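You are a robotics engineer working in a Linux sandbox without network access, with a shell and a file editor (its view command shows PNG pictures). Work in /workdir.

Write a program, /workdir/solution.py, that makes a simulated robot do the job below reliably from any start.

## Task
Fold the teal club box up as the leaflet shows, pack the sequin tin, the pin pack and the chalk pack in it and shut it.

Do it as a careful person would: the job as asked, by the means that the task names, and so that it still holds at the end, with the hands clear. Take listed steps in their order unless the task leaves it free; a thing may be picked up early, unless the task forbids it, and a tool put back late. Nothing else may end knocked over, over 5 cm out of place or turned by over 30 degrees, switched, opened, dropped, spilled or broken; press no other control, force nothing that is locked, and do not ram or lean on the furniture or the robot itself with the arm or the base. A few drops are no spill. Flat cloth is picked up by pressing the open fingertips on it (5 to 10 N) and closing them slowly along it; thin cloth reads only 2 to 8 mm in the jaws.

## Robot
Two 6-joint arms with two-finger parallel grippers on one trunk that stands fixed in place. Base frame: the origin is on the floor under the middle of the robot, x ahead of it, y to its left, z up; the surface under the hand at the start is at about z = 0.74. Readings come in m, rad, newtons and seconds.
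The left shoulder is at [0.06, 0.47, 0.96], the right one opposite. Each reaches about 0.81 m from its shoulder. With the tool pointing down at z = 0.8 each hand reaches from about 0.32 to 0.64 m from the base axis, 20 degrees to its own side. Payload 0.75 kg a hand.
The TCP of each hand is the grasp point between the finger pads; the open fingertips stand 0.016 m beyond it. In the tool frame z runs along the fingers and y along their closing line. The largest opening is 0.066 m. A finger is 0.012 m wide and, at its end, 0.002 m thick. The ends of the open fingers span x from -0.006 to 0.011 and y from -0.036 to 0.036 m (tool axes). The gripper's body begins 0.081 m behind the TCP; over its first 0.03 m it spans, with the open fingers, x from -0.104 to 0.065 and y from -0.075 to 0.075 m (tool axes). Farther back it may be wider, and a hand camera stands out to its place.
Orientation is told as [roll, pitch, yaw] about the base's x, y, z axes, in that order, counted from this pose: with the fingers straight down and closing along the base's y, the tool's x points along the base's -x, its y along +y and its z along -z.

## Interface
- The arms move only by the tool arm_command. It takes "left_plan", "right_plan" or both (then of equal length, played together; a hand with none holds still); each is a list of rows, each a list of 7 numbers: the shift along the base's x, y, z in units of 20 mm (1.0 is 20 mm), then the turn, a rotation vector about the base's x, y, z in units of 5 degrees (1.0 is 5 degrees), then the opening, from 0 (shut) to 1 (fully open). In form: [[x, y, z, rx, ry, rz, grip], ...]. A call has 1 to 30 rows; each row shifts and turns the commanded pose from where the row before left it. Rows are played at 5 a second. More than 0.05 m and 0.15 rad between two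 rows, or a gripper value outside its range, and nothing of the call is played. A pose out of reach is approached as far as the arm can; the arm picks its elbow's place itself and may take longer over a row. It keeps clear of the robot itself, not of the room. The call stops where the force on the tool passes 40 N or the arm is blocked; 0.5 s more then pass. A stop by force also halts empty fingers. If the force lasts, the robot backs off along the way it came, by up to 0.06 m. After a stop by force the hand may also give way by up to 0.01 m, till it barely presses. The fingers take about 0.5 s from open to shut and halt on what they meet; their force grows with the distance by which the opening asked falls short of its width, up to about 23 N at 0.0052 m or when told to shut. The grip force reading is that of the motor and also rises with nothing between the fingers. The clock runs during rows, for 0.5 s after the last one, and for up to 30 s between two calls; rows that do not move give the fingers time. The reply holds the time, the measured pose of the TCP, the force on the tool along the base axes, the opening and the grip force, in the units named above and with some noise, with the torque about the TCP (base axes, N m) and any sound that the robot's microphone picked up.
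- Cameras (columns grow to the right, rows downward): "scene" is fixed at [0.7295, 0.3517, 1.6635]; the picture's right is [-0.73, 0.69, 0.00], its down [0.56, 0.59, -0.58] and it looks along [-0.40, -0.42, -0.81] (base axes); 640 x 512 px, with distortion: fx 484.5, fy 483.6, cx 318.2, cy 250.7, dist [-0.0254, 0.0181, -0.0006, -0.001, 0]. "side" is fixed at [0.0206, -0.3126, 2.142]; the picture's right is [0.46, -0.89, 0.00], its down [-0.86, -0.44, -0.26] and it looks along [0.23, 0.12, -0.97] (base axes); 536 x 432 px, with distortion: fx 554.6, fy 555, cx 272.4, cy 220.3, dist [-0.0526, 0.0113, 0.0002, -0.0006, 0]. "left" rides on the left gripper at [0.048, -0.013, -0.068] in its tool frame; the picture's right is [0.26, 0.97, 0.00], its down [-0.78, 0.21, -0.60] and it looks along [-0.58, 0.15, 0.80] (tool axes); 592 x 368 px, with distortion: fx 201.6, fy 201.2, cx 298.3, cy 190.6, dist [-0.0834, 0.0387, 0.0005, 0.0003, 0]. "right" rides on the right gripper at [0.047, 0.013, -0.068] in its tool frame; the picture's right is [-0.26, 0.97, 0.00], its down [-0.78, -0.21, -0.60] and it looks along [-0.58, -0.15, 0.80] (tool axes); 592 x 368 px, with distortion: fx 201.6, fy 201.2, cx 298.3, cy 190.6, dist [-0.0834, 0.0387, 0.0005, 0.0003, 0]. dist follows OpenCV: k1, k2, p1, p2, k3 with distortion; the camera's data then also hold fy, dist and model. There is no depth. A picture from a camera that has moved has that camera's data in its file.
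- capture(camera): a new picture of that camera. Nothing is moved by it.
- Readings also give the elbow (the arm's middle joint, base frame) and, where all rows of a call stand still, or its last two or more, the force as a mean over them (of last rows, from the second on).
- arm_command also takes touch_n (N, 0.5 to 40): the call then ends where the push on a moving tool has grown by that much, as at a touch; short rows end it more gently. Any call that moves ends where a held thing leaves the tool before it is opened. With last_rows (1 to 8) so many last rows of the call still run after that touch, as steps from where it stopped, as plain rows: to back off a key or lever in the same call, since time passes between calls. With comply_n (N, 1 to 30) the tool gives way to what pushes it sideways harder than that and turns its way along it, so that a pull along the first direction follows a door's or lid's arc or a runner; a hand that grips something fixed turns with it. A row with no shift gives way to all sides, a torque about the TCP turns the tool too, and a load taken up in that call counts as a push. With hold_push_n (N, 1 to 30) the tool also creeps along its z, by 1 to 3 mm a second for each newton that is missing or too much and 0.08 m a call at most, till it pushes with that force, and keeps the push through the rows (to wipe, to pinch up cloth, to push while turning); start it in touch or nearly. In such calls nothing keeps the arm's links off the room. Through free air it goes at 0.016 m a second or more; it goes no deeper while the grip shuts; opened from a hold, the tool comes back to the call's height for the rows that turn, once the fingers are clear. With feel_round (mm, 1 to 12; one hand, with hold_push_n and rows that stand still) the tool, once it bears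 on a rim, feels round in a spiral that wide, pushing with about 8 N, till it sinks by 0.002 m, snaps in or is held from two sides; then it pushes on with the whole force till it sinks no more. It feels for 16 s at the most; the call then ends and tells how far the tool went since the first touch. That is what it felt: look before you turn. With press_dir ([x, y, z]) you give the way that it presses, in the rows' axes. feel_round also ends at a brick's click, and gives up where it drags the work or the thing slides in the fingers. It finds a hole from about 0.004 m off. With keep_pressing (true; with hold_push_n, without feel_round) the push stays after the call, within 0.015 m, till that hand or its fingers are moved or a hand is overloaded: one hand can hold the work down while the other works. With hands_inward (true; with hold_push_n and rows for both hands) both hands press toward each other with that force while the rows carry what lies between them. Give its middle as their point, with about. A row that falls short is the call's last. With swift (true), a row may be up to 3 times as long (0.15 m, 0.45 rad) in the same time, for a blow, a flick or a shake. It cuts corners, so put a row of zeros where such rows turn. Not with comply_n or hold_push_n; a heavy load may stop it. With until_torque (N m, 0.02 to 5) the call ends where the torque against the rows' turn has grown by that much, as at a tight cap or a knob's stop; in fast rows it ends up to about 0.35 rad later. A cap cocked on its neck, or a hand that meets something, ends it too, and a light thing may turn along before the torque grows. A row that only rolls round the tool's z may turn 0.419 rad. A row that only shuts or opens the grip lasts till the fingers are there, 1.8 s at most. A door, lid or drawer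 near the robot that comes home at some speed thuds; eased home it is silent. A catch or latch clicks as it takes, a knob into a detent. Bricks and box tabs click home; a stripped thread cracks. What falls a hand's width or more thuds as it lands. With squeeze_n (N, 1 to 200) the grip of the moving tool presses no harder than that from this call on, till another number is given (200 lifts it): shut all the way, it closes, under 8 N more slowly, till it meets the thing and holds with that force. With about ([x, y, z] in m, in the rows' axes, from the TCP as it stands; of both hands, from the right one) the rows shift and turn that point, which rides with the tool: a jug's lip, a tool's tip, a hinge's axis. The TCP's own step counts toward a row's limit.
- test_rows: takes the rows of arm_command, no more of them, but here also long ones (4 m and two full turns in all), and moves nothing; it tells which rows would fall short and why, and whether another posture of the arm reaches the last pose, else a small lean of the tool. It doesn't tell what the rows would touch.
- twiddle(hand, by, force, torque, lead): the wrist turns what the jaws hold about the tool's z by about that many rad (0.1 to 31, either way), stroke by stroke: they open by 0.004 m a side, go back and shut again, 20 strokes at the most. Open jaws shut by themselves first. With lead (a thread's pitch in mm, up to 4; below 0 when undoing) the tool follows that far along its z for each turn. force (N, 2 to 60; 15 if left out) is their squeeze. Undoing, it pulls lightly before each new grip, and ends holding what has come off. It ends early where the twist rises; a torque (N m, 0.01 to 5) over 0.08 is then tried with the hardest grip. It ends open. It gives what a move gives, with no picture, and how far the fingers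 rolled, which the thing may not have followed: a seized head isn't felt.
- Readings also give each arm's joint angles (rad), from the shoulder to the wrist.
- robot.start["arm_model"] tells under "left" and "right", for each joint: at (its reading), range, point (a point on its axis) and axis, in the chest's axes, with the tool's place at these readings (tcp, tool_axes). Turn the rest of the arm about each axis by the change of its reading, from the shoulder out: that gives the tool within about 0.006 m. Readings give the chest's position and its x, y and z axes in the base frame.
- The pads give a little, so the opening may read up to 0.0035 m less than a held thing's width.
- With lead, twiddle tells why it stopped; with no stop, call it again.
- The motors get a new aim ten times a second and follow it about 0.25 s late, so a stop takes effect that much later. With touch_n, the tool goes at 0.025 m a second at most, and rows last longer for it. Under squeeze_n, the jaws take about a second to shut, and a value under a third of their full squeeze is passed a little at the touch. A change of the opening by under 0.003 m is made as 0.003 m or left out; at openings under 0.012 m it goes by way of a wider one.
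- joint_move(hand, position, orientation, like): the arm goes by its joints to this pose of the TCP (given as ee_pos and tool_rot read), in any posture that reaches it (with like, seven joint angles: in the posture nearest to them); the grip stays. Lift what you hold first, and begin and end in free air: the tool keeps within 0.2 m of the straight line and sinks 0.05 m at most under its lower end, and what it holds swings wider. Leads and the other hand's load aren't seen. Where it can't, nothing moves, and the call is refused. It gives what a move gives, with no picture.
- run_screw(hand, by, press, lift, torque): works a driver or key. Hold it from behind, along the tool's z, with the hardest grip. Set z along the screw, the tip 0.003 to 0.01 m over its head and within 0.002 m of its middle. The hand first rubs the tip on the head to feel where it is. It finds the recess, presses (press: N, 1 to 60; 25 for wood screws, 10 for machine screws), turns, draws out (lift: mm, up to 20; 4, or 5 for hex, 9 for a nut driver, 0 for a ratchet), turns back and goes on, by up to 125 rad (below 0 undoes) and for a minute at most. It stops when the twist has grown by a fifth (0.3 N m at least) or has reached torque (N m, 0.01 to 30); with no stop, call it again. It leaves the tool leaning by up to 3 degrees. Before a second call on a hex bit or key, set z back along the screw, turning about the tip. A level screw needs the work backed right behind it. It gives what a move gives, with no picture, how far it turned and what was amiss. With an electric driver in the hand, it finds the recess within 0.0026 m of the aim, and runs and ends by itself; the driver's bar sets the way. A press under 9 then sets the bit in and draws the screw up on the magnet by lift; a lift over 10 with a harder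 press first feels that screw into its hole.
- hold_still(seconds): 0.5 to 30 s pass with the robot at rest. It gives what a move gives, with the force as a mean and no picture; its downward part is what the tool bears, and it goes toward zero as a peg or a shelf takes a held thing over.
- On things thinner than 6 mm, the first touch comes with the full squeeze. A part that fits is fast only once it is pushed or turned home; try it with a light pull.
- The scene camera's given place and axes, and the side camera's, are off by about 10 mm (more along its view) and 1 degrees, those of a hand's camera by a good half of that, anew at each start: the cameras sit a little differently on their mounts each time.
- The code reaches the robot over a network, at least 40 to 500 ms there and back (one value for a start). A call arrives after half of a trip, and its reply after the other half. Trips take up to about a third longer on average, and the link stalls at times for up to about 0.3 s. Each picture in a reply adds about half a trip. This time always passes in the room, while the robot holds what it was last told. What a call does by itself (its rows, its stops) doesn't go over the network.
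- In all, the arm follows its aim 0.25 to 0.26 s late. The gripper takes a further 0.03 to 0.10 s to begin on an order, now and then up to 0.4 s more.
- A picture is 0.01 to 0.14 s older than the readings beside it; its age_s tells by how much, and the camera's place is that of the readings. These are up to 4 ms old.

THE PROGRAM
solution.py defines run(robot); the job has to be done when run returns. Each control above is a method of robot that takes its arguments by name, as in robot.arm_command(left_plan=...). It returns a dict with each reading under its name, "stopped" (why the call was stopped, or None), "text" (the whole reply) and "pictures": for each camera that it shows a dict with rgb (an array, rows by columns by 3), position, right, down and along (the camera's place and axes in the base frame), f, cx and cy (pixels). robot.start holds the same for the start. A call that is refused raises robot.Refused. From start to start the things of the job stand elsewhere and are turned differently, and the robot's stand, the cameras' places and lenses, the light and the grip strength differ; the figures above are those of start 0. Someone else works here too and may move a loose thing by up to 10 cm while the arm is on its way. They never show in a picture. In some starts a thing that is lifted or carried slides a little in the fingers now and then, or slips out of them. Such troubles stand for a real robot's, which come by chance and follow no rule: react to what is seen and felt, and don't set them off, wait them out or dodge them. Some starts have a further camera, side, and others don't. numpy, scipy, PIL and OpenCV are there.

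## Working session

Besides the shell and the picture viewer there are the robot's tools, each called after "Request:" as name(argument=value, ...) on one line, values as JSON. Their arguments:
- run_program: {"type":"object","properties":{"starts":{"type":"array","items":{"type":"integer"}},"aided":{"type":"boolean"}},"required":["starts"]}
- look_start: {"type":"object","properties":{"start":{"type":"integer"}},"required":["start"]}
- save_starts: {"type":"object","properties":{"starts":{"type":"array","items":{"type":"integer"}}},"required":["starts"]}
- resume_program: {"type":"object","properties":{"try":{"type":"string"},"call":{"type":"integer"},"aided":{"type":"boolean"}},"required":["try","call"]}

Start 0 reads:
time_s: 0.0
left_ee_pos: [0.2864, -0.0216, 0.9421]
left_tool_rot: [0.023, 0.012, -0.005]
left_force: [0.2, -1.1, -0.3]
left_torque: [0.0, 0.0, 0.04]
left_opening: 0.0659
left_finger_force: 0.0
left_joint angles: [1.138, 0.74, 0.0, 0.831, 0.002, 1.597, 1.131]
left_elbow: [0.1631, 0.247, 1.1411]
right_ee_pos: [0.3009, -0.3682, 1.0295]
right_tool_rot: [-0.005, 0.014, 0.002]
right_force: [0.1, 0.0, 0.5]
right_torque: [-0.02, 0.0, 0.01]
right_opening: 0.0659
right_finger_force: 0.1
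right_joint angles: [0.4, -0.305, 0.0, 1.993, 0.002, 1.47, 0.398]
right_elbow: [0.029, -0.4831, 1.2641]
chest position: [-0.0002, 0.0, 0.9599]
chest axes: [[1.0, 0.0, 0.0], [0.0, 1.0, 0.0], [0.0, 0.0, 1.0]]
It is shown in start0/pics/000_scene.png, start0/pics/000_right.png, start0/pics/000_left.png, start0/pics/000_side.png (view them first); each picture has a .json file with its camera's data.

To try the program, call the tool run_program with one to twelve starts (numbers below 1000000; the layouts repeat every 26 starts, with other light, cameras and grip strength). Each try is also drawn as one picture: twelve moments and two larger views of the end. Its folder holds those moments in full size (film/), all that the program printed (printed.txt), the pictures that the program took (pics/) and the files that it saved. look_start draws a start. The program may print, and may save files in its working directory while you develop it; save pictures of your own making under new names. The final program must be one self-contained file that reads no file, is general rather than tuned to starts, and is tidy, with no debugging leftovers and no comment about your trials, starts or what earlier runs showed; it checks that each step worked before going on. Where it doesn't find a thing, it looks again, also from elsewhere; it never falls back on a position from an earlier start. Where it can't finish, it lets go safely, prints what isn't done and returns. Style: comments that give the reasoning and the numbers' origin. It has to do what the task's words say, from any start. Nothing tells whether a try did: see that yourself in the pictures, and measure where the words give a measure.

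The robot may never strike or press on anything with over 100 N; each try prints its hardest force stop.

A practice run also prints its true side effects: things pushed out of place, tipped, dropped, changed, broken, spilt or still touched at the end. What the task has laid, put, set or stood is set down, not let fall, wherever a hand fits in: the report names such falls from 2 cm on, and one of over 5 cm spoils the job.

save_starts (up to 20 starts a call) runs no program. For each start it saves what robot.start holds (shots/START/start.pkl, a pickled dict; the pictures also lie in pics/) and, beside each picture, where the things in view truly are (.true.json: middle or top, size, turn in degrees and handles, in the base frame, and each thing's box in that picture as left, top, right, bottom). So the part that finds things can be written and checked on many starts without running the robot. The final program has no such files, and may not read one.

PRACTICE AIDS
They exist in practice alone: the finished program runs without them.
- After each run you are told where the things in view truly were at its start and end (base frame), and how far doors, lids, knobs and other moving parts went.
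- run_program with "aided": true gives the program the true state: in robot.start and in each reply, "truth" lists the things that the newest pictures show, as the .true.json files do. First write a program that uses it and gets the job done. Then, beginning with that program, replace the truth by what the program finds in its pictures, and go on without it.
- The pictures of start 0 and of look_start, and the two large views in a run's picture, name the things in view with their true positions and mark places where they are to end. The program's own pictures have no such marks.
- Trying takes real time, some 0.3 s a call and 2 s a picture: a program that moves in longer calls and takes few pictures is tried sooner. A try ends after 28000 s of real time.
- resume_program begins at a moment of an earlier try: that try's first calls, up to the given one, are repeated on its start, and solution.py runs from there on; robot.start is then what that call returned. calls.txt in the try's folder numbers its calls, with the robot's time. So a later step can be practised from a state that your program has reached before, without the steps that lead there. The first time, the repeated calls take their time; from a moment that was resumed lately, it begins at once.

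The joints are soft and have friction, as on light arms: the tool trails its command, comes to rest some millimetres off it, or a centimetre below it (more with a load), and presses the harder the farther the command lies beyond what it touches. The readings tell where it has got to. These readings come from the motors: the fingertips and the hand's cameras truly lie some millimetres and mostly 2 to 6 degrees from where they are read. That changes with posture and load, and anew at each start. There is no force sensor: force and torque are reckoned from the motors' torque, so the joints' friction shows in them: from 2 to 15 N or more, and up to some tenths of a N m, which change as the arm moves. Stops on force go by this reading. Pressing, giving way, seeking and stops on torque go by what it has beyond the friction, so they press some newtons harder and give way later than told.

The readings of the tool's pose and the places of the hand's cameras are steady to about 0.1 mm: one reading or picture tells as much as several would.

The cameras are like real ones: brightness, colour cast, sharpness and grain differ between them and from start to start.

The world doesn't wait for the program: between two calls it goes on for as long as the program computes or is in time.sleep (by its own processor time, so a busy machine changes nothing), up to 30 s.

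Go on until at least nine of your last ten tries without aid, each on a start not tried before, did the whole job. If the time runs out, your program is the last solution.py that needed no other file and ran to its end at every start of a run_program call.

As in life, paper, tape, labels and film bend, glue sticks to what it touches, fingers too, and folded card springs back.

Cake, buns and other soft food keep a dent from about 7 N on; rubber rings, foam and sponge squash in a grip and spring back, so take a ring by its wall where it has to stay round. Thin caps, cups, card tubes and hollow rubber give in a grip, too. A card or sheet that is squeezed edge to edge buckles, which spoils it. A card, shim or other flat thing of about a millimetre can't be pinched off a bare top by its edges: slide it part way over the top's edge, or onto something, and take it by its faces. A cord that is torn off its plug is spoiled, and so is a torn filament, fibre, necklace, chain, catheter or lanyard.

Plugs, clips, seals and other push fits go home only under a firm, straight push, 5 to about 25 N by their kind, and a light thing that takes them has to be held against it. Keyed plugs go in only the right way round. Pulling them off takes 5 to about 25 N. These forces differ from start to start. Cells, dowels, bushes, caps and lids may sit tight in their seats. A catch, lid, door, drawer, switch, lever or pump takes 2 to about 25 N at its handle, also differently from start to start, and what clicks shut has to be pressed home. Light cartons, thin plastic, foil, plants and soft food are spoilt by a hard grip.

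```bash
cd /workdir; ls -laR . | head -60; cat start0/pics/*.json; nproc; free -g; python3 -V
```

```text
.:
total 16
drwxr-xr-x  4 agent agent 4096 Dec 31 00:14 .
drwxr-xr-x 22 root  root  4096 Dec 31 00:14 ..
drwxr-xr-x  2 agent agent 4096 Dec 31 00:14 pics
drwxr-xr-x  3 agent agent 4096 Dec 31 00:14 start0

./pics:
total 8
drwxr-xr-x 2 agent agent 4096 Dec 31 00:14 .
drwxr-xr-x 4 agent agent 4096 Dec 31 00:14 ..

./start0:
total 12
drwxr-xr-x 3 agent agent 4096 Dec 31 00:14 .
drwxr-xr-x 4 agent agent 4096 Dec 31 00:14 ..
drwxr-xr-x 2 agent agent 4096 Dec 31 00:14 pics

./start0/pics:
total 1376
drwxr-xr-x 2 agent agent   4096 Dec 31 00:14 .
drwxr-xr-x 3 agent agent   4096 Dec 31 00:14 ..
-rw-r--r-- 1 agent agent    274 Jan  1  1970 000_left.json
-rw-r--r-- 1 agent agent 316042 Jan  1  1970 000_left.png
-rw-r--r-- 1 agent agent    278 Jan  1  1970 000_right.json
-rw-r--r-- 1 agent agent 275268 Jan  1  1970 000_right.png
-rw-r--r-- 1 agent agent    276 Jan  1  1970 000_scene.json
-rw-r--r-- 1 agent agent 454301 Jan  1  1970 000_scene.png
-rw-r--r-- 1 agent agent    276 Jan  1  1970 000_side.json
-rw-r--r-- 1 agent agent 331111 Jan  1  1970 000_side.png
{"position": [0.2402, -0.036, 1.0106], "right": [-0.2498, 0.968, 0.024], "down": [0.7839, 0.1876, 0.5919], "along": [0.5685, 0.1667, -0.8057], "f": 201.6, "cx": 298.3, "cy": 190.6, "fy": 201.2, "dist": [-0.0834, 0.0387, 0.0005, 0.0003, 0], "model": "radial", "age_s": 0.073}{"position": [0.2547, -0.3538, 1.0979], "right": [0.2555, 0.9668, -0.008], "down": [0.7839, -0.2024, 0.5869], "along": [0.5658, -0.1561, -0.8096], "f": 201.6, "cx": 298.3, "cy": 190.6, "fy": 201.2, "dist": [-0.0834, 0.0387, 0.0005, 0.0003, 0], "model": "radial", "age_s": 0.094}{"position": [0.7295, 0.3517, 1.6635], "right": [-0.726, 0.6877, 0.0], "down":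 [0.5595, 0.5907, -0.5814], "along": [-0.3999, -0.4221, -0.8136], "f": 484.5, "cx": 318.2, "cy": 250.7, "fy": 483.6, "dist": [-0.0254, 0.0181, -0.0006, -0.001, 0], "model": "radial", "age_s": 0.084}{"position": [0.0206, -0.3126, 2.142], "right": [0.4564, -0.8898, 0.0], "down": [-0.8598, -0.441, -0.2575], "along": [0.2291, 0.1175, -0.9663], "f": 554.6, "cx": 272.4, "cy": 220.3, "fy": 555.0, "dist": [-0.0526, 0.0113, 0.0002, -0.0006, 0], "model": "radial", "age_s": 0.081}2
               total        used        free      shared  buff/cache   available
Mem:               3           0           3           0           0           3
Swap:              0           0           0
Python 3.13.15
```

View /workdir/start0/pics/000_scene.png

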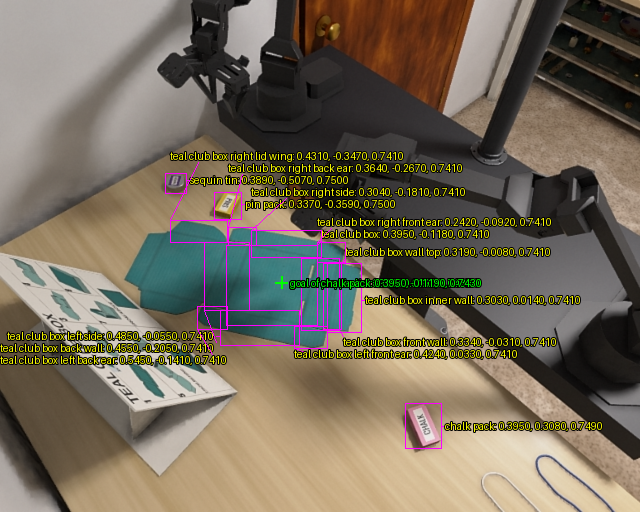

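View /workdir/start0/pics/000_right.png

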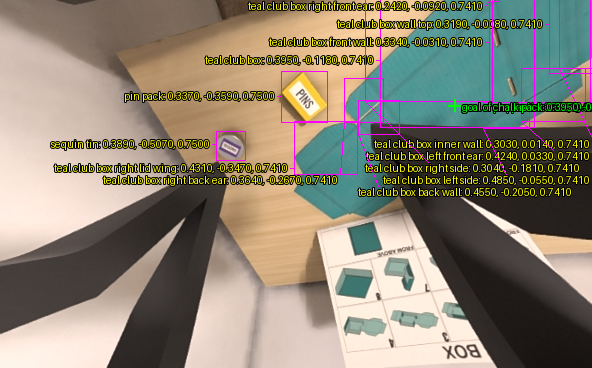

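View /workdir/start0/pics/000_left.png

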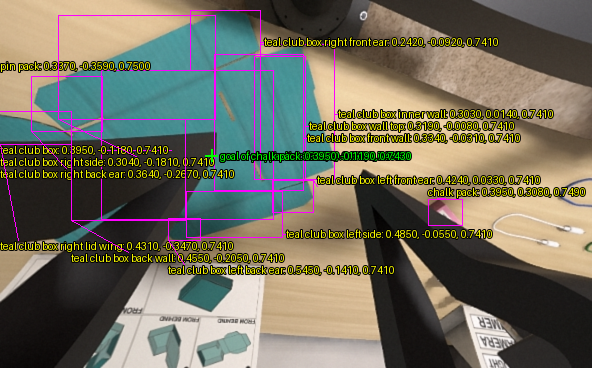

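View /workdir/start0/pics/000_side.png

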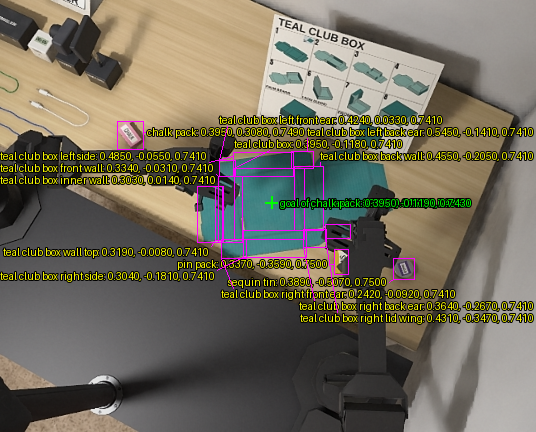

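Request:
save_starts(starts=[0,1,2,3,4,5,6,7,8,9,10,11,12])

```text
shots/0: start.pkl, pics/000_scene.true.json, pics/000_right.true.json, pics/000_left.true.json, pics/000_side.true.json
shots/1: start.pkl, pics/000_scene.true.json, pics/000_right.true.json, pics/000_left.true.json, pics/000_side.true.json
shots/2: start.pkl, pics/000_scene.true.json, pics/000_right.true.json, pics/000_left.true.json, pics/000_side.true.json
shots/3: start.pkl, pics/000_scene.true.json, pics/000_right.true.json, pics/000_left.true.json, pics/000_side.true.json
shots/4: start.pkl, pics/000_scene.true.json, pics/000_right.true.json, pics/000_left.true.json, pics/000_side.true.json
shots/5: start.pkl, pics/000_scene.true.json, pics/000_right.true.json, pics/000_left.true.json, pics/000_side.true.json
shots/6: start.pkl, pics/000_scene.true.json, pics/000_right.true.json, pics/000_left.true.json, pics/000_side.true.json
shots/7: start.pkl, pics/000_scene.true.json, pics/000_right.true.json, pics/000_left.true.json, pics/000_side.true.json
shots/8: start.pkl, pics/000_scene.true.json, pics/000_right.true.json, pics/000_left.true.json, pics/000_side.true.json
shots/9: start.pkl, pics/000_scene.true.json, pics/000_right.true.json, pics/000_left.true.json, pics/000_side.true.json
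shots/10: start.pkl, pics/000_scene.true.json, pics/000_right.true.json, pics/000_left.true.json, pics/000_side.true.json
shots/11: start.pkl, pics/000_scene.true.json, pics/000_right.true.json, pics/000_left.true.json, pics/000_side.true.json
shots/12: start.pkl, pics/000_scene.true.json, pics/000_right.true.json, pics/000_left.true.json, pics/000_side.true.json
```

```bash
cd /workdir; ls -R shots | head -40; cat shots/0/pics/*scene*.true.json; pip list 2>/dev/null
```

```text
shots:
0
1
10
11
12
2
3
4
5
6
7
8
9

shots/0:
pics
start.pkl

shots/0/pics:
000_left.json
000_left.png
000_left.true.json
000_right.json
000_right.png
000_right.true.json
000_scene.json
000_scene.png
000_scene.true.json
000_side.json
000_side.png
000_side.true.json

shots/1:
pics
start.pkl

shots/1/pics:
000_left.json
000_left.png
{"time_s": 0.0, "things": [{"name": "teal club box", "centre": [0.395, -0.118, 0.741], "size": [0.173, 0.163, 0.003], "yaw": -145.0, "tilt": 0, "foot_top_z": [0.74, 0.743], "box": [226, 245, 317, 325]}, {"name": "sequin tin", "centre": [0.389, -0.507, 0.75], "size": [0.05, 0.05, 0.02], "yaw": 45.0, "tilt": 0, "foot_top_z": [0.74, 0.76], "box": [165, 173, 186, 193]}, {"name": "teal club box inside", "top": [0.395, -0.119, 0.743], "size": [0.146, 0.126], "yaw": -145.0}, {"name": "pin pack", "centre": [0.337, -0.359, 0.75], "size": [0.062, 0.042, 0.02], "yaw": 28.0, "tilt": 0, "foot_top_z": [0.74, 0.76], "box": [214, 192, 241, 219]}, {"name": "chalk pack", "centre": [0.395, 0.308, 0.749], "size": [0.07, 0.036, 0.019], "yaw": -115.0, "tilt": 0, "foot_top_z": [0.74, 0.759], "box": [405, 403, 441, 448]}, {"name": "teal club box inner wall", "centre": [0.303, 0.014, 0.741], "handles": [[0.294, 0.027, 0.741]], "moves": "turns", "axis": [0.82, 0.57, 0.0], "pivot": [0.317, -0.006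, 0.741], "now": 0.0, "shut_open": [90.0, 0.0], "box": [327, 263, 361, 332]}, {"name": "teal club box wall top", "centre": [0.319, -0.008, 0.741], "moves": "turns", "axis": [0.82, 0.57, 0.0], "pivot": [0.321, -0.011, 0.741], "now": -0.0, "shut_open": [90.0, 0.0], "box": [323, 263, 341, 329]}, {"name": "teal club box front wall", "centre": [0.334, -0.031, 0.741], "moves": "turns", "axis": [0.82, 0.57, 0.0], "pivot": [0.348, -0.051, 0.741], "now": -0.0, "shut_open": [90.0, 0.0], "box": [301, 258, 339, 330]}, {"name": "teal club box right front ear", "centre": [0.242, -0.092, 0.741], "handles": [[0.233, -0.071, 0.741]], "moves": "turns", "axis": [0.82, 0.57, 0.0], "pivot": [0.259, -0.117, 0.741], "now": -0.0, "shut_open": [90.0, 0.0], "box": [317, 242, 345, 262]}, {"name": "teal club box left front ear", "centre": [0.424, 0.033, 0.741], "handles": [[0.403, 0.047, 0.741]], "moves": "turns", "axis": [0.82, 0.57, 0.0], "pivot": [0.441, 0.01, 0.741], "now": -0.0, "shut_open": [90.0, 0.0], "box": [294, 326, 327, 348]}, {"name": "teal club box right side", "centre": [0.304, -0.181, 0.741], "moves": "turns", "axis": [-0.57, 0.82, 0.0], "pivot": [0.323, -0.167, 0.741], "now": 0.0, "shut_open": [90.0, 0.0], "box": [251, 230, 321, 257]}, {"name": "teal club box left side", "centre": [0.485, -0.055, 0.741], "moves": "turns", "axis": [0.57, -0.82, 0.0], "pivot": [0.466, -0.069, 0.741], "now": 0.0, "shut_open": [90.0, 0.0], "box": [220, 310, 299, 345]}, {"name": "teal club box right back ear", "centre": [0.364, -0.267, 0.741], "handles": [[0.379, -0.282, 0.741]], "moves": "turns", "axis": [-0.82, -0.57, 0.0], "pivot": [0.348, -0.245, 0.741], "now": 0.0, "shut_open": [90.0, 0.0], "box": [228, 227, 256, 245]}, {"name": "teal club box right lid wing", "centre": [0.431, -0.347, 0.741], "handles":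 [[0.426, -0.364, 0.741]], "moves": "turns", "axis": [-0.57, 0.82, 0.0], "pivot": [0.445, -0.334, 0.741], "now": 0.0, "shut_open": [90.0, 0.0], "box": [170, 220, 227, 242]}, {"name": "teal club box back wall", "centre": [0.455, -0.205, 0.741], "moves": "turns", "axis": [-0.82, -0.57, 0.0], "pivot": [0.441, -0.185, 0.741], "now": -0.0, "shut_open": [90.0, 0.0], "box": [204, 242, 249, 310]}, {"name": "teal club box left back ear", "centre": [0.545, -0.141, 0.741], "handles": [[0.549, -0.164, 0.741]], "moves": "turns", "axis": [-0.82, -0.57, 0.0], "pivot": [0.531, -0.119, 0.741], "now": 0.0, "shut_open": [90.0, 0.0], "box": [197, 306, 227, 329]}]}
```

Request:
save_starts(starts=[13,14,15,16,17,18,19,20,21,22,23,24,25])

```text
shots/13: start.pkl, pics/000_scene.true.json, pics/000_right.true.json, pics/000_left.true.json, pics/000_side.true.json
shots/14: start.pkl, pics/000_scene.true.json, pics/000_right.true.json, pics/000_left.true.json, pics/000_side.true.json
shots/15: start.pkl, pics/000_scene.true.json, pics/000_right.true.json, pics/000_left.true.json, pics/000_side.true.json
shots/16: start.pkl, pics/000_scene.true.json, pics/000_right.true.json, pics/000_left.true.json, pics/000_side.true.json
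shots/17: start.pkl, pics/000_scene.true.json, pics/000_right.true.json, pics/000_left.true.json, pics/000_side.true.json
shots/18: start.pkl, pics/000_scene.true.json, pics/000_right.true.json, pics/000_left.true.json, pics/000_side.true.json
shots/19: start.pkl, pics/000_scene.true.json, pics/000_right.true.json, pics/000_left.true.json, pics/000_side.true.json
shots/20: start.pkl, pics/000_scene.true.json, pics/000_right.true.json, pics/000_left.true.json, pics/000_side.true.json
shots/21: start.pkl, pics/000_scene.true.json, pics/000_right.true.json, pics/000_left.true.json, pics/000_side.true.json
shots/22: start.pkl, pics/000_scene.true.json, pics/000_right.true.json, pics/000_left.true.json, pics/000_side.true.json
shots/23: start.pkl, pics/000_scene.true.json, pics/000_right.true.json, pics/000_left.true.json, pics/000_side.true.json
shots/24: start.pkl, pics/000_scene.true.json, pics/000_right.true.json, pics/000_left.true.json, pics/000_side.true.json
shots/25: start.pkl, pics/000_scene.true.json, pics/000_right.true.json, pics/000_left.true.json, pics/000_side.true.json
```

```bash
cd /workdir; python3 -c "
import pickle,json
s=pickle.load(open('shots/0/start.pkl','rb'))
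for k,v in s.items():
    if k=='pictures':
        for c,p in v.items(): print(c,{a:(b if a!='rgb' else b.shape) for a,b in p.items()})
    else: print(k,':',v)
"; for c in side left right; do python3 -c "
import json
for t in json.load(open('shots/0/pics/000_$c.true.json'))['things']: print(t)
"; echo; done; python3 -c "import cv2,scipy,numpy;print(cv2.__version__,scipy.__version__,numpy.__version__)"; python3 -c "import mujoco" ; python3 -c "import matplotlib"; which gcc g++ cc
```

```text
stopped : None
text : time_s: 0.0
left_ee_pos: [0.2864, -0.0216, 0.9421]
left_tool_rot: [0.023, 0.012, -0.005]
left_force: [0.2, -1.1, -0.3]
left_torque: [0.0, 0.0, 0.04]
left_opening: 0.0659
left_finger_force: 0.0
left_joint angles: [1.138, 0.74, 0.0, 0.831, 0.002, 1.597, 1.131]
left_elbow: [0.1631, 0.247, 1.1411]
right_ee_pos: [0.3009, -0.3682, 1.0295]
right_tool_rot: [-0.005, 0.014, 0.002]
right_force: [0.1, 0.0, 0.5]
right_torque: [-0.02, 0.0, 0.01]
right_opening: 0.0659
right_finger_force: 0.1
right_joint angles: [0.4, -0.305, 0.0, 1.993, 0.002, 1.47, 0.398]
right_elbow: [0.029, -0.4831, 1.2641]
chest position: [-0.0002, 0.0, 0.9599]
chest axes: [[1.0, 0.0, 0.0], [0.0, 1.0, 0.0], [0.0, 0.0, 1.0]]
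time_s : 0.0
left_ee_pos : [0.2864, -0.0216, 0.9421]
left_tool_rot : [0.023, 0.012, -0.005]
left_force : [0.2, -1.1, -0.3]
left_torque : [0.0, 0.0, 0.04]
left_opening : 0.0659
left_finger_force : 0.0
left_joint angles : [1.138, 0.74, 0.0, 0.831, 0.002, 1.597, 1.131]
left_elbow : [0.1631, 0.247, 1.1411]
right_ee_pos : [0.3009, -0.3682, 1.0295]
right_tool_rot : [-0.005, 0.014, 0.002]
right_force : [0.1, 0.0, 0.5]
right_torque : [-0.02, 0.0, 0.01]
right_opening : 0.0659
right_finger_force : 0.1
right_joint angles : [0.4, -0.305, 0.0, 1.993, 0.002, 1.47, 0.398]
right_elbow : [0.029, -0.4831, 1.2641]
chest position : [-0.0002, 0.0, 0.9599]
chest axes : [[1.0, 0.0, 0.0], [0.0, 1.0, 0.0], [0.0, 0.0, 1.0]]
scene {'position': array([0.7295, 0.3517, 1.6635]), 'right': array([-0.726 ,  0.6877,  0.    ]), 'down': array([ 0.5595,  0.5907, -0.5814]), 'along': array([-0.3999, -0.4221, -0.8136]), 'f': 484.5, 'cx': 318.2, 'cy': 250.7, 'fy': 483.6, 'dist': array([-0.0254,  0.0181, -0.0006, -0.001 ,  0.    ]), 'model': 'radial', 'age_s': 0.084, 'rgb': (512, 640, 3)}
right {'position': array([ 0.2547, -0.3538,  1.0979]), 'right': array([ 0.2555,  0.9668, -0.008 ]), 'down': array([ 0.7839, -0.2024,  0.5869]), 'along': array([ 0.5658, -0.1561, -0.8096]), 'f': 201.6, 'cx': 298.3, 'cy': 190.6, 'fy': 201.2, 'dist': array([-0.0834,  0.0387,  0.0005,  0.0003,  0.    ]), 'model': 'radial', 'age_s': 0.094, 'rgb': (368, 592, 3)}
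left {'position': array([ 0.2402, -0.036 ,  1.0106]), 'right': array([-0.2498,  0.968 ,  0.024 ]), 'down': array([0.7839, 0.1876, 0.5919]), 'along': array([ 0.5685,  0.1667, -0.8057]), 'f': 201.6, 'cx': 298.3, 'cy': 190.6, 'fy': 201.2, 'dist': array([-0.0834,  0.0387,  0.0005,  0.0003,  0.    ]), 'model': 'radial', 'age_s': 0.073, 'rgb': (368, 592, 3)}
side {'position': array([ 0.0206, -0.3126,  2.142 ]), 'right': array([ 0.4564, -0.8898,  0.    ]), 'down': array([-0.8598, -0.441 , -0.2575]), 'along': array([ 0.2291,  0.1175, -0.9663]), 'f': 554.6, 'cx': 272.4, 'cy': 220.3, 'fy': 555.0, 'dist': array([-0.0526,  0.0113,  0.0002, -0.0006,  0.    ]), 'model': 'radial', 'age_s': 0.081, 'rgb': (432, 536, 3)}
arm_model : {'left': {'at': [1.13813, 0.7395, 0.0, 0.83043, 0.00244, 1.59698, 1.1315], 'range': [[-3.05433, 3.05433], [-1.81514, 1.22173], [0.0, 0.0], [0.03491, 3.10669], [-3.05433, 3.05433], [-1.8326, 2.19911], [-3.05433, 3.05433]], 'point': [[0.06, 0.47, -0.0481], [0.06, 0.47, 0.0], [0.06, 0.47, 0.0], [0.1632, 0.2465, 0.1815], [0.2471, 0.0649, 0.1817], [0.289, -0.0259, 0.1818], [0.2876, -0.0236, 0.0771]], 'axis': [[0.0, 0.0, -1.0], [0.9079, 0.4193, 0.0], [0.0, 0.0, 0.0], [0.9079, 0.4193, 0.0], [-0.4193, 0.9079, -0.0009], [0.9079, 0.4193, -0.0024], [0.0128, -0.022, 0.9997]], 'slides': [False, False, False, False, False, False, False], 'tcp': [0.2865, -0.0215, -0.0179], 'tool_axes': [[-0.9999, 0.0058, 0.0122], [0.0061, 0.9997, 0.0219], [-0.012, 0.022, -0.9997]]}, 'right': {'at': [0.39968, -0.30561, 0.0, 1.99264, 0.00175, 1.47009, 0.39776], 'range': [[-3.05433, 3.05433], [-1.81514, 1.22173], [0.0, 0.0], [0.03491, 3.10669], [-3.05433, 3.05433], [-1.8326, 2.19911], [-3.05433, 3.05433]], 'point': [[0.06, -0.47, -0.048], [0.06, -0.47, 0.0], [0.06, -0.47, 0.0], [0.0292, -0.483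, 0.304], [0.2122, -0.4057, 0.2808], [0.3037, -0.3671, 0.2692], [0.3021, -0.3675, 0.1645]], 'axis': [[0.0, 0.0, 1.0], [-0.3891, 0.9212, 0.0], [0.0, 0.0, 0.0], [-0.3891, 0.9212, 0.0], [0.915, 0.3865, -0.116], [-0.3889, 0.9213, 0.0018], [-0.015, -0.0044, -0.9999]], 'slides': [False, False, False, False, False, False, False], 'tcp': [0.3007, -0.368, 0.0695], 'tool_axes': [[-0.9999, -0.0009, 0.0142], [-0.001, 1.0, -0.0044], [-0.0142, -0.0044, -0.9999]]}}
{'name': 'teal club box', 'centre': [0.395, -0.118, 0.741], 'size': [0.173, 0.163, 0.003], 'yaw': -145.0, 'tilt': 0, 'foot_top_z': [0.74, 0.743], 'box': [234, 168, 304, 239]}
{'name': 'sequin tin', 'centre': [0.389, -0.507, 0.75], 'size': [0.05, 0.05, 0.02], 'yaw': 45.0, 'tilt': 0, 'foot_top_z': [0.74, 0.76], 'box': [393, 258, 414, 279]}
{'name': 'teal club box inside', 'top': [0.395, -0.119, 0.743], 'size': [0.146, 0.126], 'yaw': -145.0}
{'name': 'pin pack', 'centre': [0.337, -0.359, 0.75], 'size': [0.062, 0.042, 0.02], 'yaw': 28.0, 'tilt': 0, 'foot_top_z': [0.74, 0.76], 'box': [334, 249, 348, 274]}
{'name': 'chalk pack', 'centre': [0.395, 0.308, 0.749], 'size': [0.07, 0.036, 0.019], 'yaw': -115.0, 'tilt': 0, 'foot_top_z': [0.74, 0.759], 'box': [117, 121, 143, 149]}
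{'name': 'teal club box inner wall', 'centre': [0.303, 0.014, 0.741], 'handles': [[0.294, 0.027, 0.741]], 'moves': 'turns', 'axis': [0.82, 0.57, 0.0], 'pivot': [0.317, -0.006, 0.741], 'now': 0.0, 'shut_open': [90.0, 0.0], 'box': [197, 186, 222, 242]}
{'name': 'teal club box wall top', 'centre': [0.319, -0.008, 0.741], 'moves': 'turns', 'axis': [0.82, 0.57, 0.0], 'pivot': [0.321, -0.011, 0.741], 'now': -0.0, 'shut_open': [90.0, 0.0], 'box': [215, 186, 223, 240]}
{'name': 'teal club box front wall', 'centre': [0.334, -0.031, 0.741], 'moves': 'turns', 'axis': [0.82, 0.57, 0.0], 'pivot': [0.348, -0.051, 0.741], 'now': -0.0, 'shut_open': [90.0, 0.0], 'box': [218, 176, 242, 242]}
{'name': 'teal club box right front ear', 'centre': [0.242, -0.092, 0.741], 'handles': [[0.233, -0.071, 0.741]], 'moves': 'turns', 'axis': [0.82, 0.57, 0.0], 'pivot': [0.259, -0.117, 0.741], 'now': -0.0, 'shut_open': [90.0, 0.0], 'box': [221, 239, 246, 258]}
{'name': 'teal club box left front ear', 'centre': [0.424, 0.033, 0.741], 'handles': [[0.403, 0.047, 0.741]], 'moves': 'turns', 'axis': [0.82, 0.57, 0.0], 'pivot': [0.441, 0.01, 0.741], 'now': -0.0, 'shut_open': [90.0, 0.0], 'box': [219, 160, 235, 176]}
{'name': 'teal club box right side', 'centre': [0.304, -0.181, 0.741], 'moves': 'turns', 'axis': [-0.57, 0.82, 0.0], 'pivot': [0.323, -0.167, 0.741], 'now': 0.0, 'shut_open': [90.0, 0.0], 'box': [243, 230, 306, 257]}
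{'name': 'teal club box left side', 'centre': [0.485, -0.055, 0.741], 'moves': 'turns', 'axis': [0.57, -0.82, 0.0], 'pivot': [0.466, -0.069, 0.741], 'now': 0.0, 'shut_open': [90.0, 0.0], 'box': [233, 152, 293, 176]}
{'name': 'teal club box right back ear', 'centre': [0.364, -0.267, 0.741], 'handles': [[0.379, -0.282, 0.741]], 'moves': 'turns', 'axis': [-0.82, -0.57, 0.0], 'pivot': [0.348, -0.245, 0.741], 'now': 0.0, 'shut_open': [90.0, 0.0], 'box': [303, 229, 326, 247]}
{'name': 'teal club box right lid wing', 'centre': [0.431, -0.347, 0.741], 'handles': [[0.426, -0.364, 0.741]], 'moves': 'turns', 'axis': [-0.57, 0.82, 0.0], 'pivot': [0.445, -0.334, 0.741], 'now': 0.0, 'shut_open': [90.0, 0.0], 'box': [325, 224, 350, 238]}
{'name': 'teal club box back wall', 'centre': [0.455, -0.205, 0.741], 'moves': 'turns', 'axis': [-0.82, -0.57, 0.0], 'pivot': [0.441, -0.185, 0.741], 'now': -0.0, 'shut_open': [90.0, 0.0], 'box': [294, 166, 323, 230]}
{'name': 'teal club box left back ear', 'centre': [0.545, -0.141, 0.741], 'handles': [[0.549, -0.164, 0.741]], 'moves': 'turns', 'axis': [-0.82, -0.57, 0.0], 'pivot': [0.531, -0.119, 0.741], 'now': 0.0, 'shut_open': [90.0, 0.0], 'box': [291, 151, 313, 168]}

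{'name': 'teal club box', 'centre': [0.395, -0.118, 0.741], 'size': [0.173, 0.163, 0.003], 'yaw': -145.0, 'tilt': 0, 'foot_top_z': [0.74, 0.743], 'box': [101, 70, 273, 219]}
{'name': 'sequin tin', 'centre': [0.389, -0.507, 0.75], 'size': [0.05, 0.05, 0.02], 'yaw': 45.0, 'tilt': 0, 'foot_top_z': [0.74, 0.76]}
{'name': 'teal club box inside', 'top': [0.395, -0.119, 0.743], 'size': [0.146, 0.126], 'yaw': -145.0}
{'name': 'pin pack', 'centre': [0.337, -0.359, 0.75], 'size': [0.062, 0.042, 0.02], 'yaw': 28.0, 'tilt': 0, 'foot_top_z': [0.74, 0.76], 'box': [-45, 53, -18, 78]}
{'name': 'chalk pack', 'centre': [0.395, 0.308, 0.749], 'size': [0.07, 0.036, 0.019], 'yaw': -115.0, 'tilt': 0, 'foot_top_z': [0.74, 0.759], 'box': [428, 199, 462, 225]}
{'name': 'teal club box inner wall', 'centre': [0.303, 0.014, 0.741], 'handles': [[0.294, 0.027, 0.741]], 'moves': 'turns', 'axis': [0.82, 0.57, 0.0], 'pivot': [0.317, -0.006, 0.741], 'now': 0.0, 'shut_open': [90.0, 0.0], 'box': [260, 44, 334, 179]}
{'name': 'teal club box wall top', 'centre': [0.319, -0.008, 0.741], 'moves': 'turns', 'axis': [0.82, 0.57, 0.0], 'pivot': [0.321, -0.011, 0.741], 'now': -0.0, 'shut_open': [90.0, 0.0], 'box': [254, 56, 305, 179]}
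{'name': 'teal club box front wall', 'centre': [0.334, -0.031, 0.741], 'moves': 'turns', 'axis': [0.82, 0.57, 0.0], 'pivot': [0.348, -0.051, 0.741], 'now': -0.0, 'shut_open': [90.0, 0.0], 'box': [214, 54, 303, 190]}
{'name': 'teal club box right front ear', 'centre': [0.242, -0.092, 0.741], 'handles': [[0.233, -0.071, 0.741]], 'moves': 'turns', 'axis': [0.82, 0.57, 0.0], 'pivot': [0.259, -0.117, 0.741], 'now': -0.0, 'shut_open': [90.0, 0.0], 'box': [190, 10, 260, 70]}
{'name': 'teal club box left front ear', 'centre': [0.424, 0.033, 0.741], 'handles': [[0.403, 0.047, 0.741]], 'moves': 'turns', 'axis': [0.82, 0.57, 0.0], 'pivot': [0.441, 0.01, 0.741], 'now': -0.0, 'shut_open': [90.0, 0.0], 'box': [272, 180, 313, 212]}
{'name': 'teal club box right side', 'centre': [0.304, -0.181, 0.741], 'moves': 'turns', 'axis': [-0.57, 0.82, 0.0], 'pivot': [0.323, -0.167, 0.741], 'now': 0.0, 'shut_open': [90.0, 0.0], 'box': [58, 15, 215, 119]}
{'name': 'teal club box left side', 'centre': [0.485, -0.055, 0.741], 'moves': 'turns', 'axis': [0.57, -0.82, 0.0], 'pivot': [0.466, -0.069, 0.741], 'now': 0.0, 'shut_open': [90.0, 0.0], 'box': [186, 191, 282, 237]}
{'name': 'teal club box right back ear', 'centre': [0.364, -0.267, 0.741], 'handles': [[0.379, -0.282, 0.741]], 'moves': 'turns', 'axis': [-0.82, -0.57, 0.0], 'pivot': [0.348, -0.245, 0.741], 'now': 0.0, 'shut_open': [90.0, 0.0], 'box': [31, 76, 102, 131]}
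{'name': 'teal club box right lid wing', 'centre': [0.431, -0.347, 0.741], 'handles': [[0.426, -0.364, 0.741]], 'moves': 'turns', 'axis': [-0.57, 0.82, 0.0], 'pivot': [0.445, -0.334, 0.741], 'now': 0.0, 'shut_open': [90.0, 0.0], 'box': [-34, 111, 71, 144]}
{'name': 'teal club box back wall', 'centre': [0.455, -0.205, 0.741], 'moves': 'turns', 'axis': [-0.82, -0.57, 0.0], 'pivot': [0.441, -0.185, 0.741], 'now': -0.0, 'shut_open': [90.0, 0.0], 'box': [71, 119, 185, 220]}
{'name': 'teal club box left back ear', 'centre': [0.545, -0.141, 0.741], 'handles': [[0.549, -0.164, 0.741]], 'moves': 'turns', 'axis': [-0.82, -0.57, 0.0], 'pivot': [0.531, -0.119, 0.741], 'now': 0.0, 'shut_open': [90.0, 0.0], 'box': [168, 218, 200, 240]}

{'name': 'teal club box', 'centre': [0.395, -0.118, 0.741], 'size': [0.173, 0.163, 0.003], 'yaw': -145.0, 'tilt': 0, 'foot_top_z': [0.74, 0.743], 'box': [380, -5, 534, 127]}
{'name': 'sequin tin', 'centre': [0.389, -0.507, 0.75], 'size': [0.05, 0.05, 0.02], 'yaw': 45.0, 'tilt': 0, 'foot_top_z': [0.74, 0.76], 'box': [216, 131, 245, 160]}
{'name': 'teal club box inside', 'top': [0.395, -0.119, 0.743], 'size': [0.146, 0.126], 'yaw': -145.0}
{'name': 'pin pack', 'centre': [0.337, -0.359, 0.75], 'size': [0.062, 0.042, 0.02], 'yaw': 28.0, 'tilt': 0, 'foot_top_z': [0.74, 0.76], 'box': [281, 71, 327, 122]}
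{'name': 'chalk pack', 'centre': [0.395, 0.308, 0.749], 'size': [0.07, 0.036, 0.019], 'yaw': -115.0, 'tilt': 0, 'foot_top_z': [0.74, 0.759]}
{'name': 'teal club box inner wall', 'centre': [0.303, 0.014, 0.741], 'handles': [[0.294, 0.027, 0.741]], 'moves': 'turns', 'axis': [0.82, 0.57, 0.0], 'pivot': [0.317, -0.006, 0.741], 'now': 0.0, 'shut_open': [90.0, 0.0], 'box': [559, -44, 673, 68]}
{'name': 'teal club box wall top', 'centre': [0.319, -0.008, 0.741], 'moves': 'turns', 'axis': [0.82, 0.57, 0.0], 'pivot': [0.321, -0.011, 0.741], 'now': -0.0, 'shut_open': [90.0, 0.0], 'box': [549, -25, 598, 73]}
{'name': 'teal club box front wall', 'centre': [0.334, -0.031, 0.741], 'moves': 'turns', 'axis': [0.82, 0.57, 0.0], 'pivot': [0.348, -0.051, 0.741], 'now': -0.0, 'shut_open': [90.0, 0.0], 'box': [489, -23, 590, 102]}
{'name': 'teal club box right front ear', 'centre': [0.242, -0.092, 0.741], 'handles': [[0.233, -0.071, 0.741]], 'moves': 'turns', 'axis': [0.82, 0.57, 0.0], 'pivot': [0.259, -0.117, 0.741], 'now': -0.0, 'shut_open': [90.0, 0.0], 'box': [489, -7, 499, 1]}
{'name': 'teal club box left front ear', 'centre': [0.424, 0.033, 0.741], 'handles': [[0.403, 0.047, 0.741]], 'moves': 'turns', 'axis': [0.82, 0.57, 0.0], 'pivot': [0.441, 0.01, 0.741], 'now': -0.0, 'shut_open': [90.0, 0.0], 'box': [521, 68, 585, 121]}
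{'name': 'teal club box right side', 'centre': [0.304, -0.181, 0.741], 'moves': 'turns', 'axis': [-0.57, 0.82, 0.0], 'pivot': [0.323, -0.167, 0.741], 'now': 0.0, 'shut_open': [90.0, 0.0], 'box': [365, -6, 492, 101]}
{'name': 'teal club box left side', 'centre': [0.485, -0.055, 0.741], 'moves': 'turns', 'axis': [0.57, -0.82, 0.0], 'pivot': [0.466, -0.069, 0.741], 'now': 0.0, 'shut_open': [90.0, 0.0], 'box': [483, 102, 529, 128]}
{'name': 'teal club box right back ear', 'centre': [0.364, -0.267, 0.741], 'handles': [[0.379, -0.282, 0.741]], 'moves': 'turns', 'axis': [-0.82, -0.57, 0.0], 'pivot': [0.348, -0.245, 0.741], 'now': 0.0, 'shut_open': [90.0, 0.0], 'box': [344, 78, 383, 122]}
{'name': 'teal club box right lid wing', 'centre': [0.431, -0.347, 0.741], 'handles': [[0.426, -0.364, 0.741]], 'moves': 'turns', 'axis': [-0.57, 0.82, 0.0], 'pivot': [0.445, -0.334, 0.741], 'now': 0.0, 'shut_open': [90.0, 0.0], 'box': [294, 121, 357, 174]}
{'name': 'teal club box back wall', 'centre': [0.455, -0.205, 0.741], 'moves': 'turns', 'axis': [-0.82, -0.57, 0.0], 'pivot': [0.441, -0.185, 0.741], 'now': -0.0, 'shut_open': [90.0, 0.0], 'box': [358, 100, 399, 134]}
{'name': 'teal club box left back ear', 'centre': [0.545, -0.141, 0.741], 'handles': [[0.549, -0.164, 0.741]], 'moves': 'turns', 'axis': [-0.82, -0.57, 0.0], 'pivot': [0.531, -0.119, 0.741], 'now': 0.0, 'shut_open': [90.0, 0.0]}

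4.12.0 1.16.1 2.3.5Traceback (most recent call last):
  File "<string>", line 1, in <module>
    import matplotlib
ModuleNotFoundError: No module named 'matplotlib'
which: no gcc in (/usr/local/sbin:/usr/local/bin:/usr/sbin:/usr/bin:/sbin:/bin)
which: no g++ in (/usr/local/sbin:/usr/local/bin:/usr/sbin:/usr/bin:/sbin:/bin)
which: no cc in (/usr/local/sbin:/usr/local/bin:/usr/sbin:/usr/bin:/sbin:/bin)
```

```bash
cd /workdir; python3 -c "import mujoco; print(mujoco.__version__)"; python3 - <<'E'
import importlib.metadata as m
print(sorted((d.metadata['Name'],d.version) for d in m.distributions()))
E
python3 - <<'E'
import cv2,numpy as np
for k,rng in enumerate([range(0,9),range(9,18),range(18,26)]):
    ims=[]
    for i in rng:
        im=cv2.imread(f'shots/{i}/pics/000_scene.png')
        print(i,im.shape)
        im=cv2.resize(im,(640,512)); cv2.putText(im,str(i),(10,30),0,1,(0,0,255),2)
        ims.append(im)
    while len(ims)<9: ims.append(ims[0]*0)
    cv2.imwrite(f'/tmp/m{k}.jpg',np.vstack([np.hstack(ims[j*3:j*3+3]) for j in range(3)]))
E
```

```text
3.10.0
[('PyOpenGL', '3.1.10'), ('absl-py', '2.2.2'), ('etils', '1.12.0'), ('fsspec', '2024.12.0'), ('glfw', '2.10.0'), ('importlib_resources', '6.4.4'), ('mujoco', '3.10.0'), ('numpy', '2.3.5'), ('opencv-python-headless', '4.12.0.88'), ('pillow', '12.3.0'), ('scipy', '1.16.1'), ('typing_extensions', '4.15.0'), ('zipp', '3.21.0')]
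0 (512, 640, 3)
1 (512, 640, 3)
2 (512, 640, 3)
3 (512, 640, 3)
4 (512, 640, 3)
5 (512, 640, 3)
6 (512, 640, 3)
7 (512, 640, 3)
8 (512, 640, 3)
9 (512, 640, 3)
10 (512, 640, 3)
11 (512, 640, 3)
12 (512, 640, 3)
13 (512, 640, 3)
14 (512, 640, 3)
15 (512, 640, 3)
16 (512, 640, 3)
17 (512, 640, 3)
18 (512, 640, 3)
19 (512, 640, 3)
20 (512, 640, 3)
21 (512, 640, 3)
22 (512, 640, 3)
23 (512, 640, 3)
24 (512, 640, 3)
25 (512, 640, 3)
```

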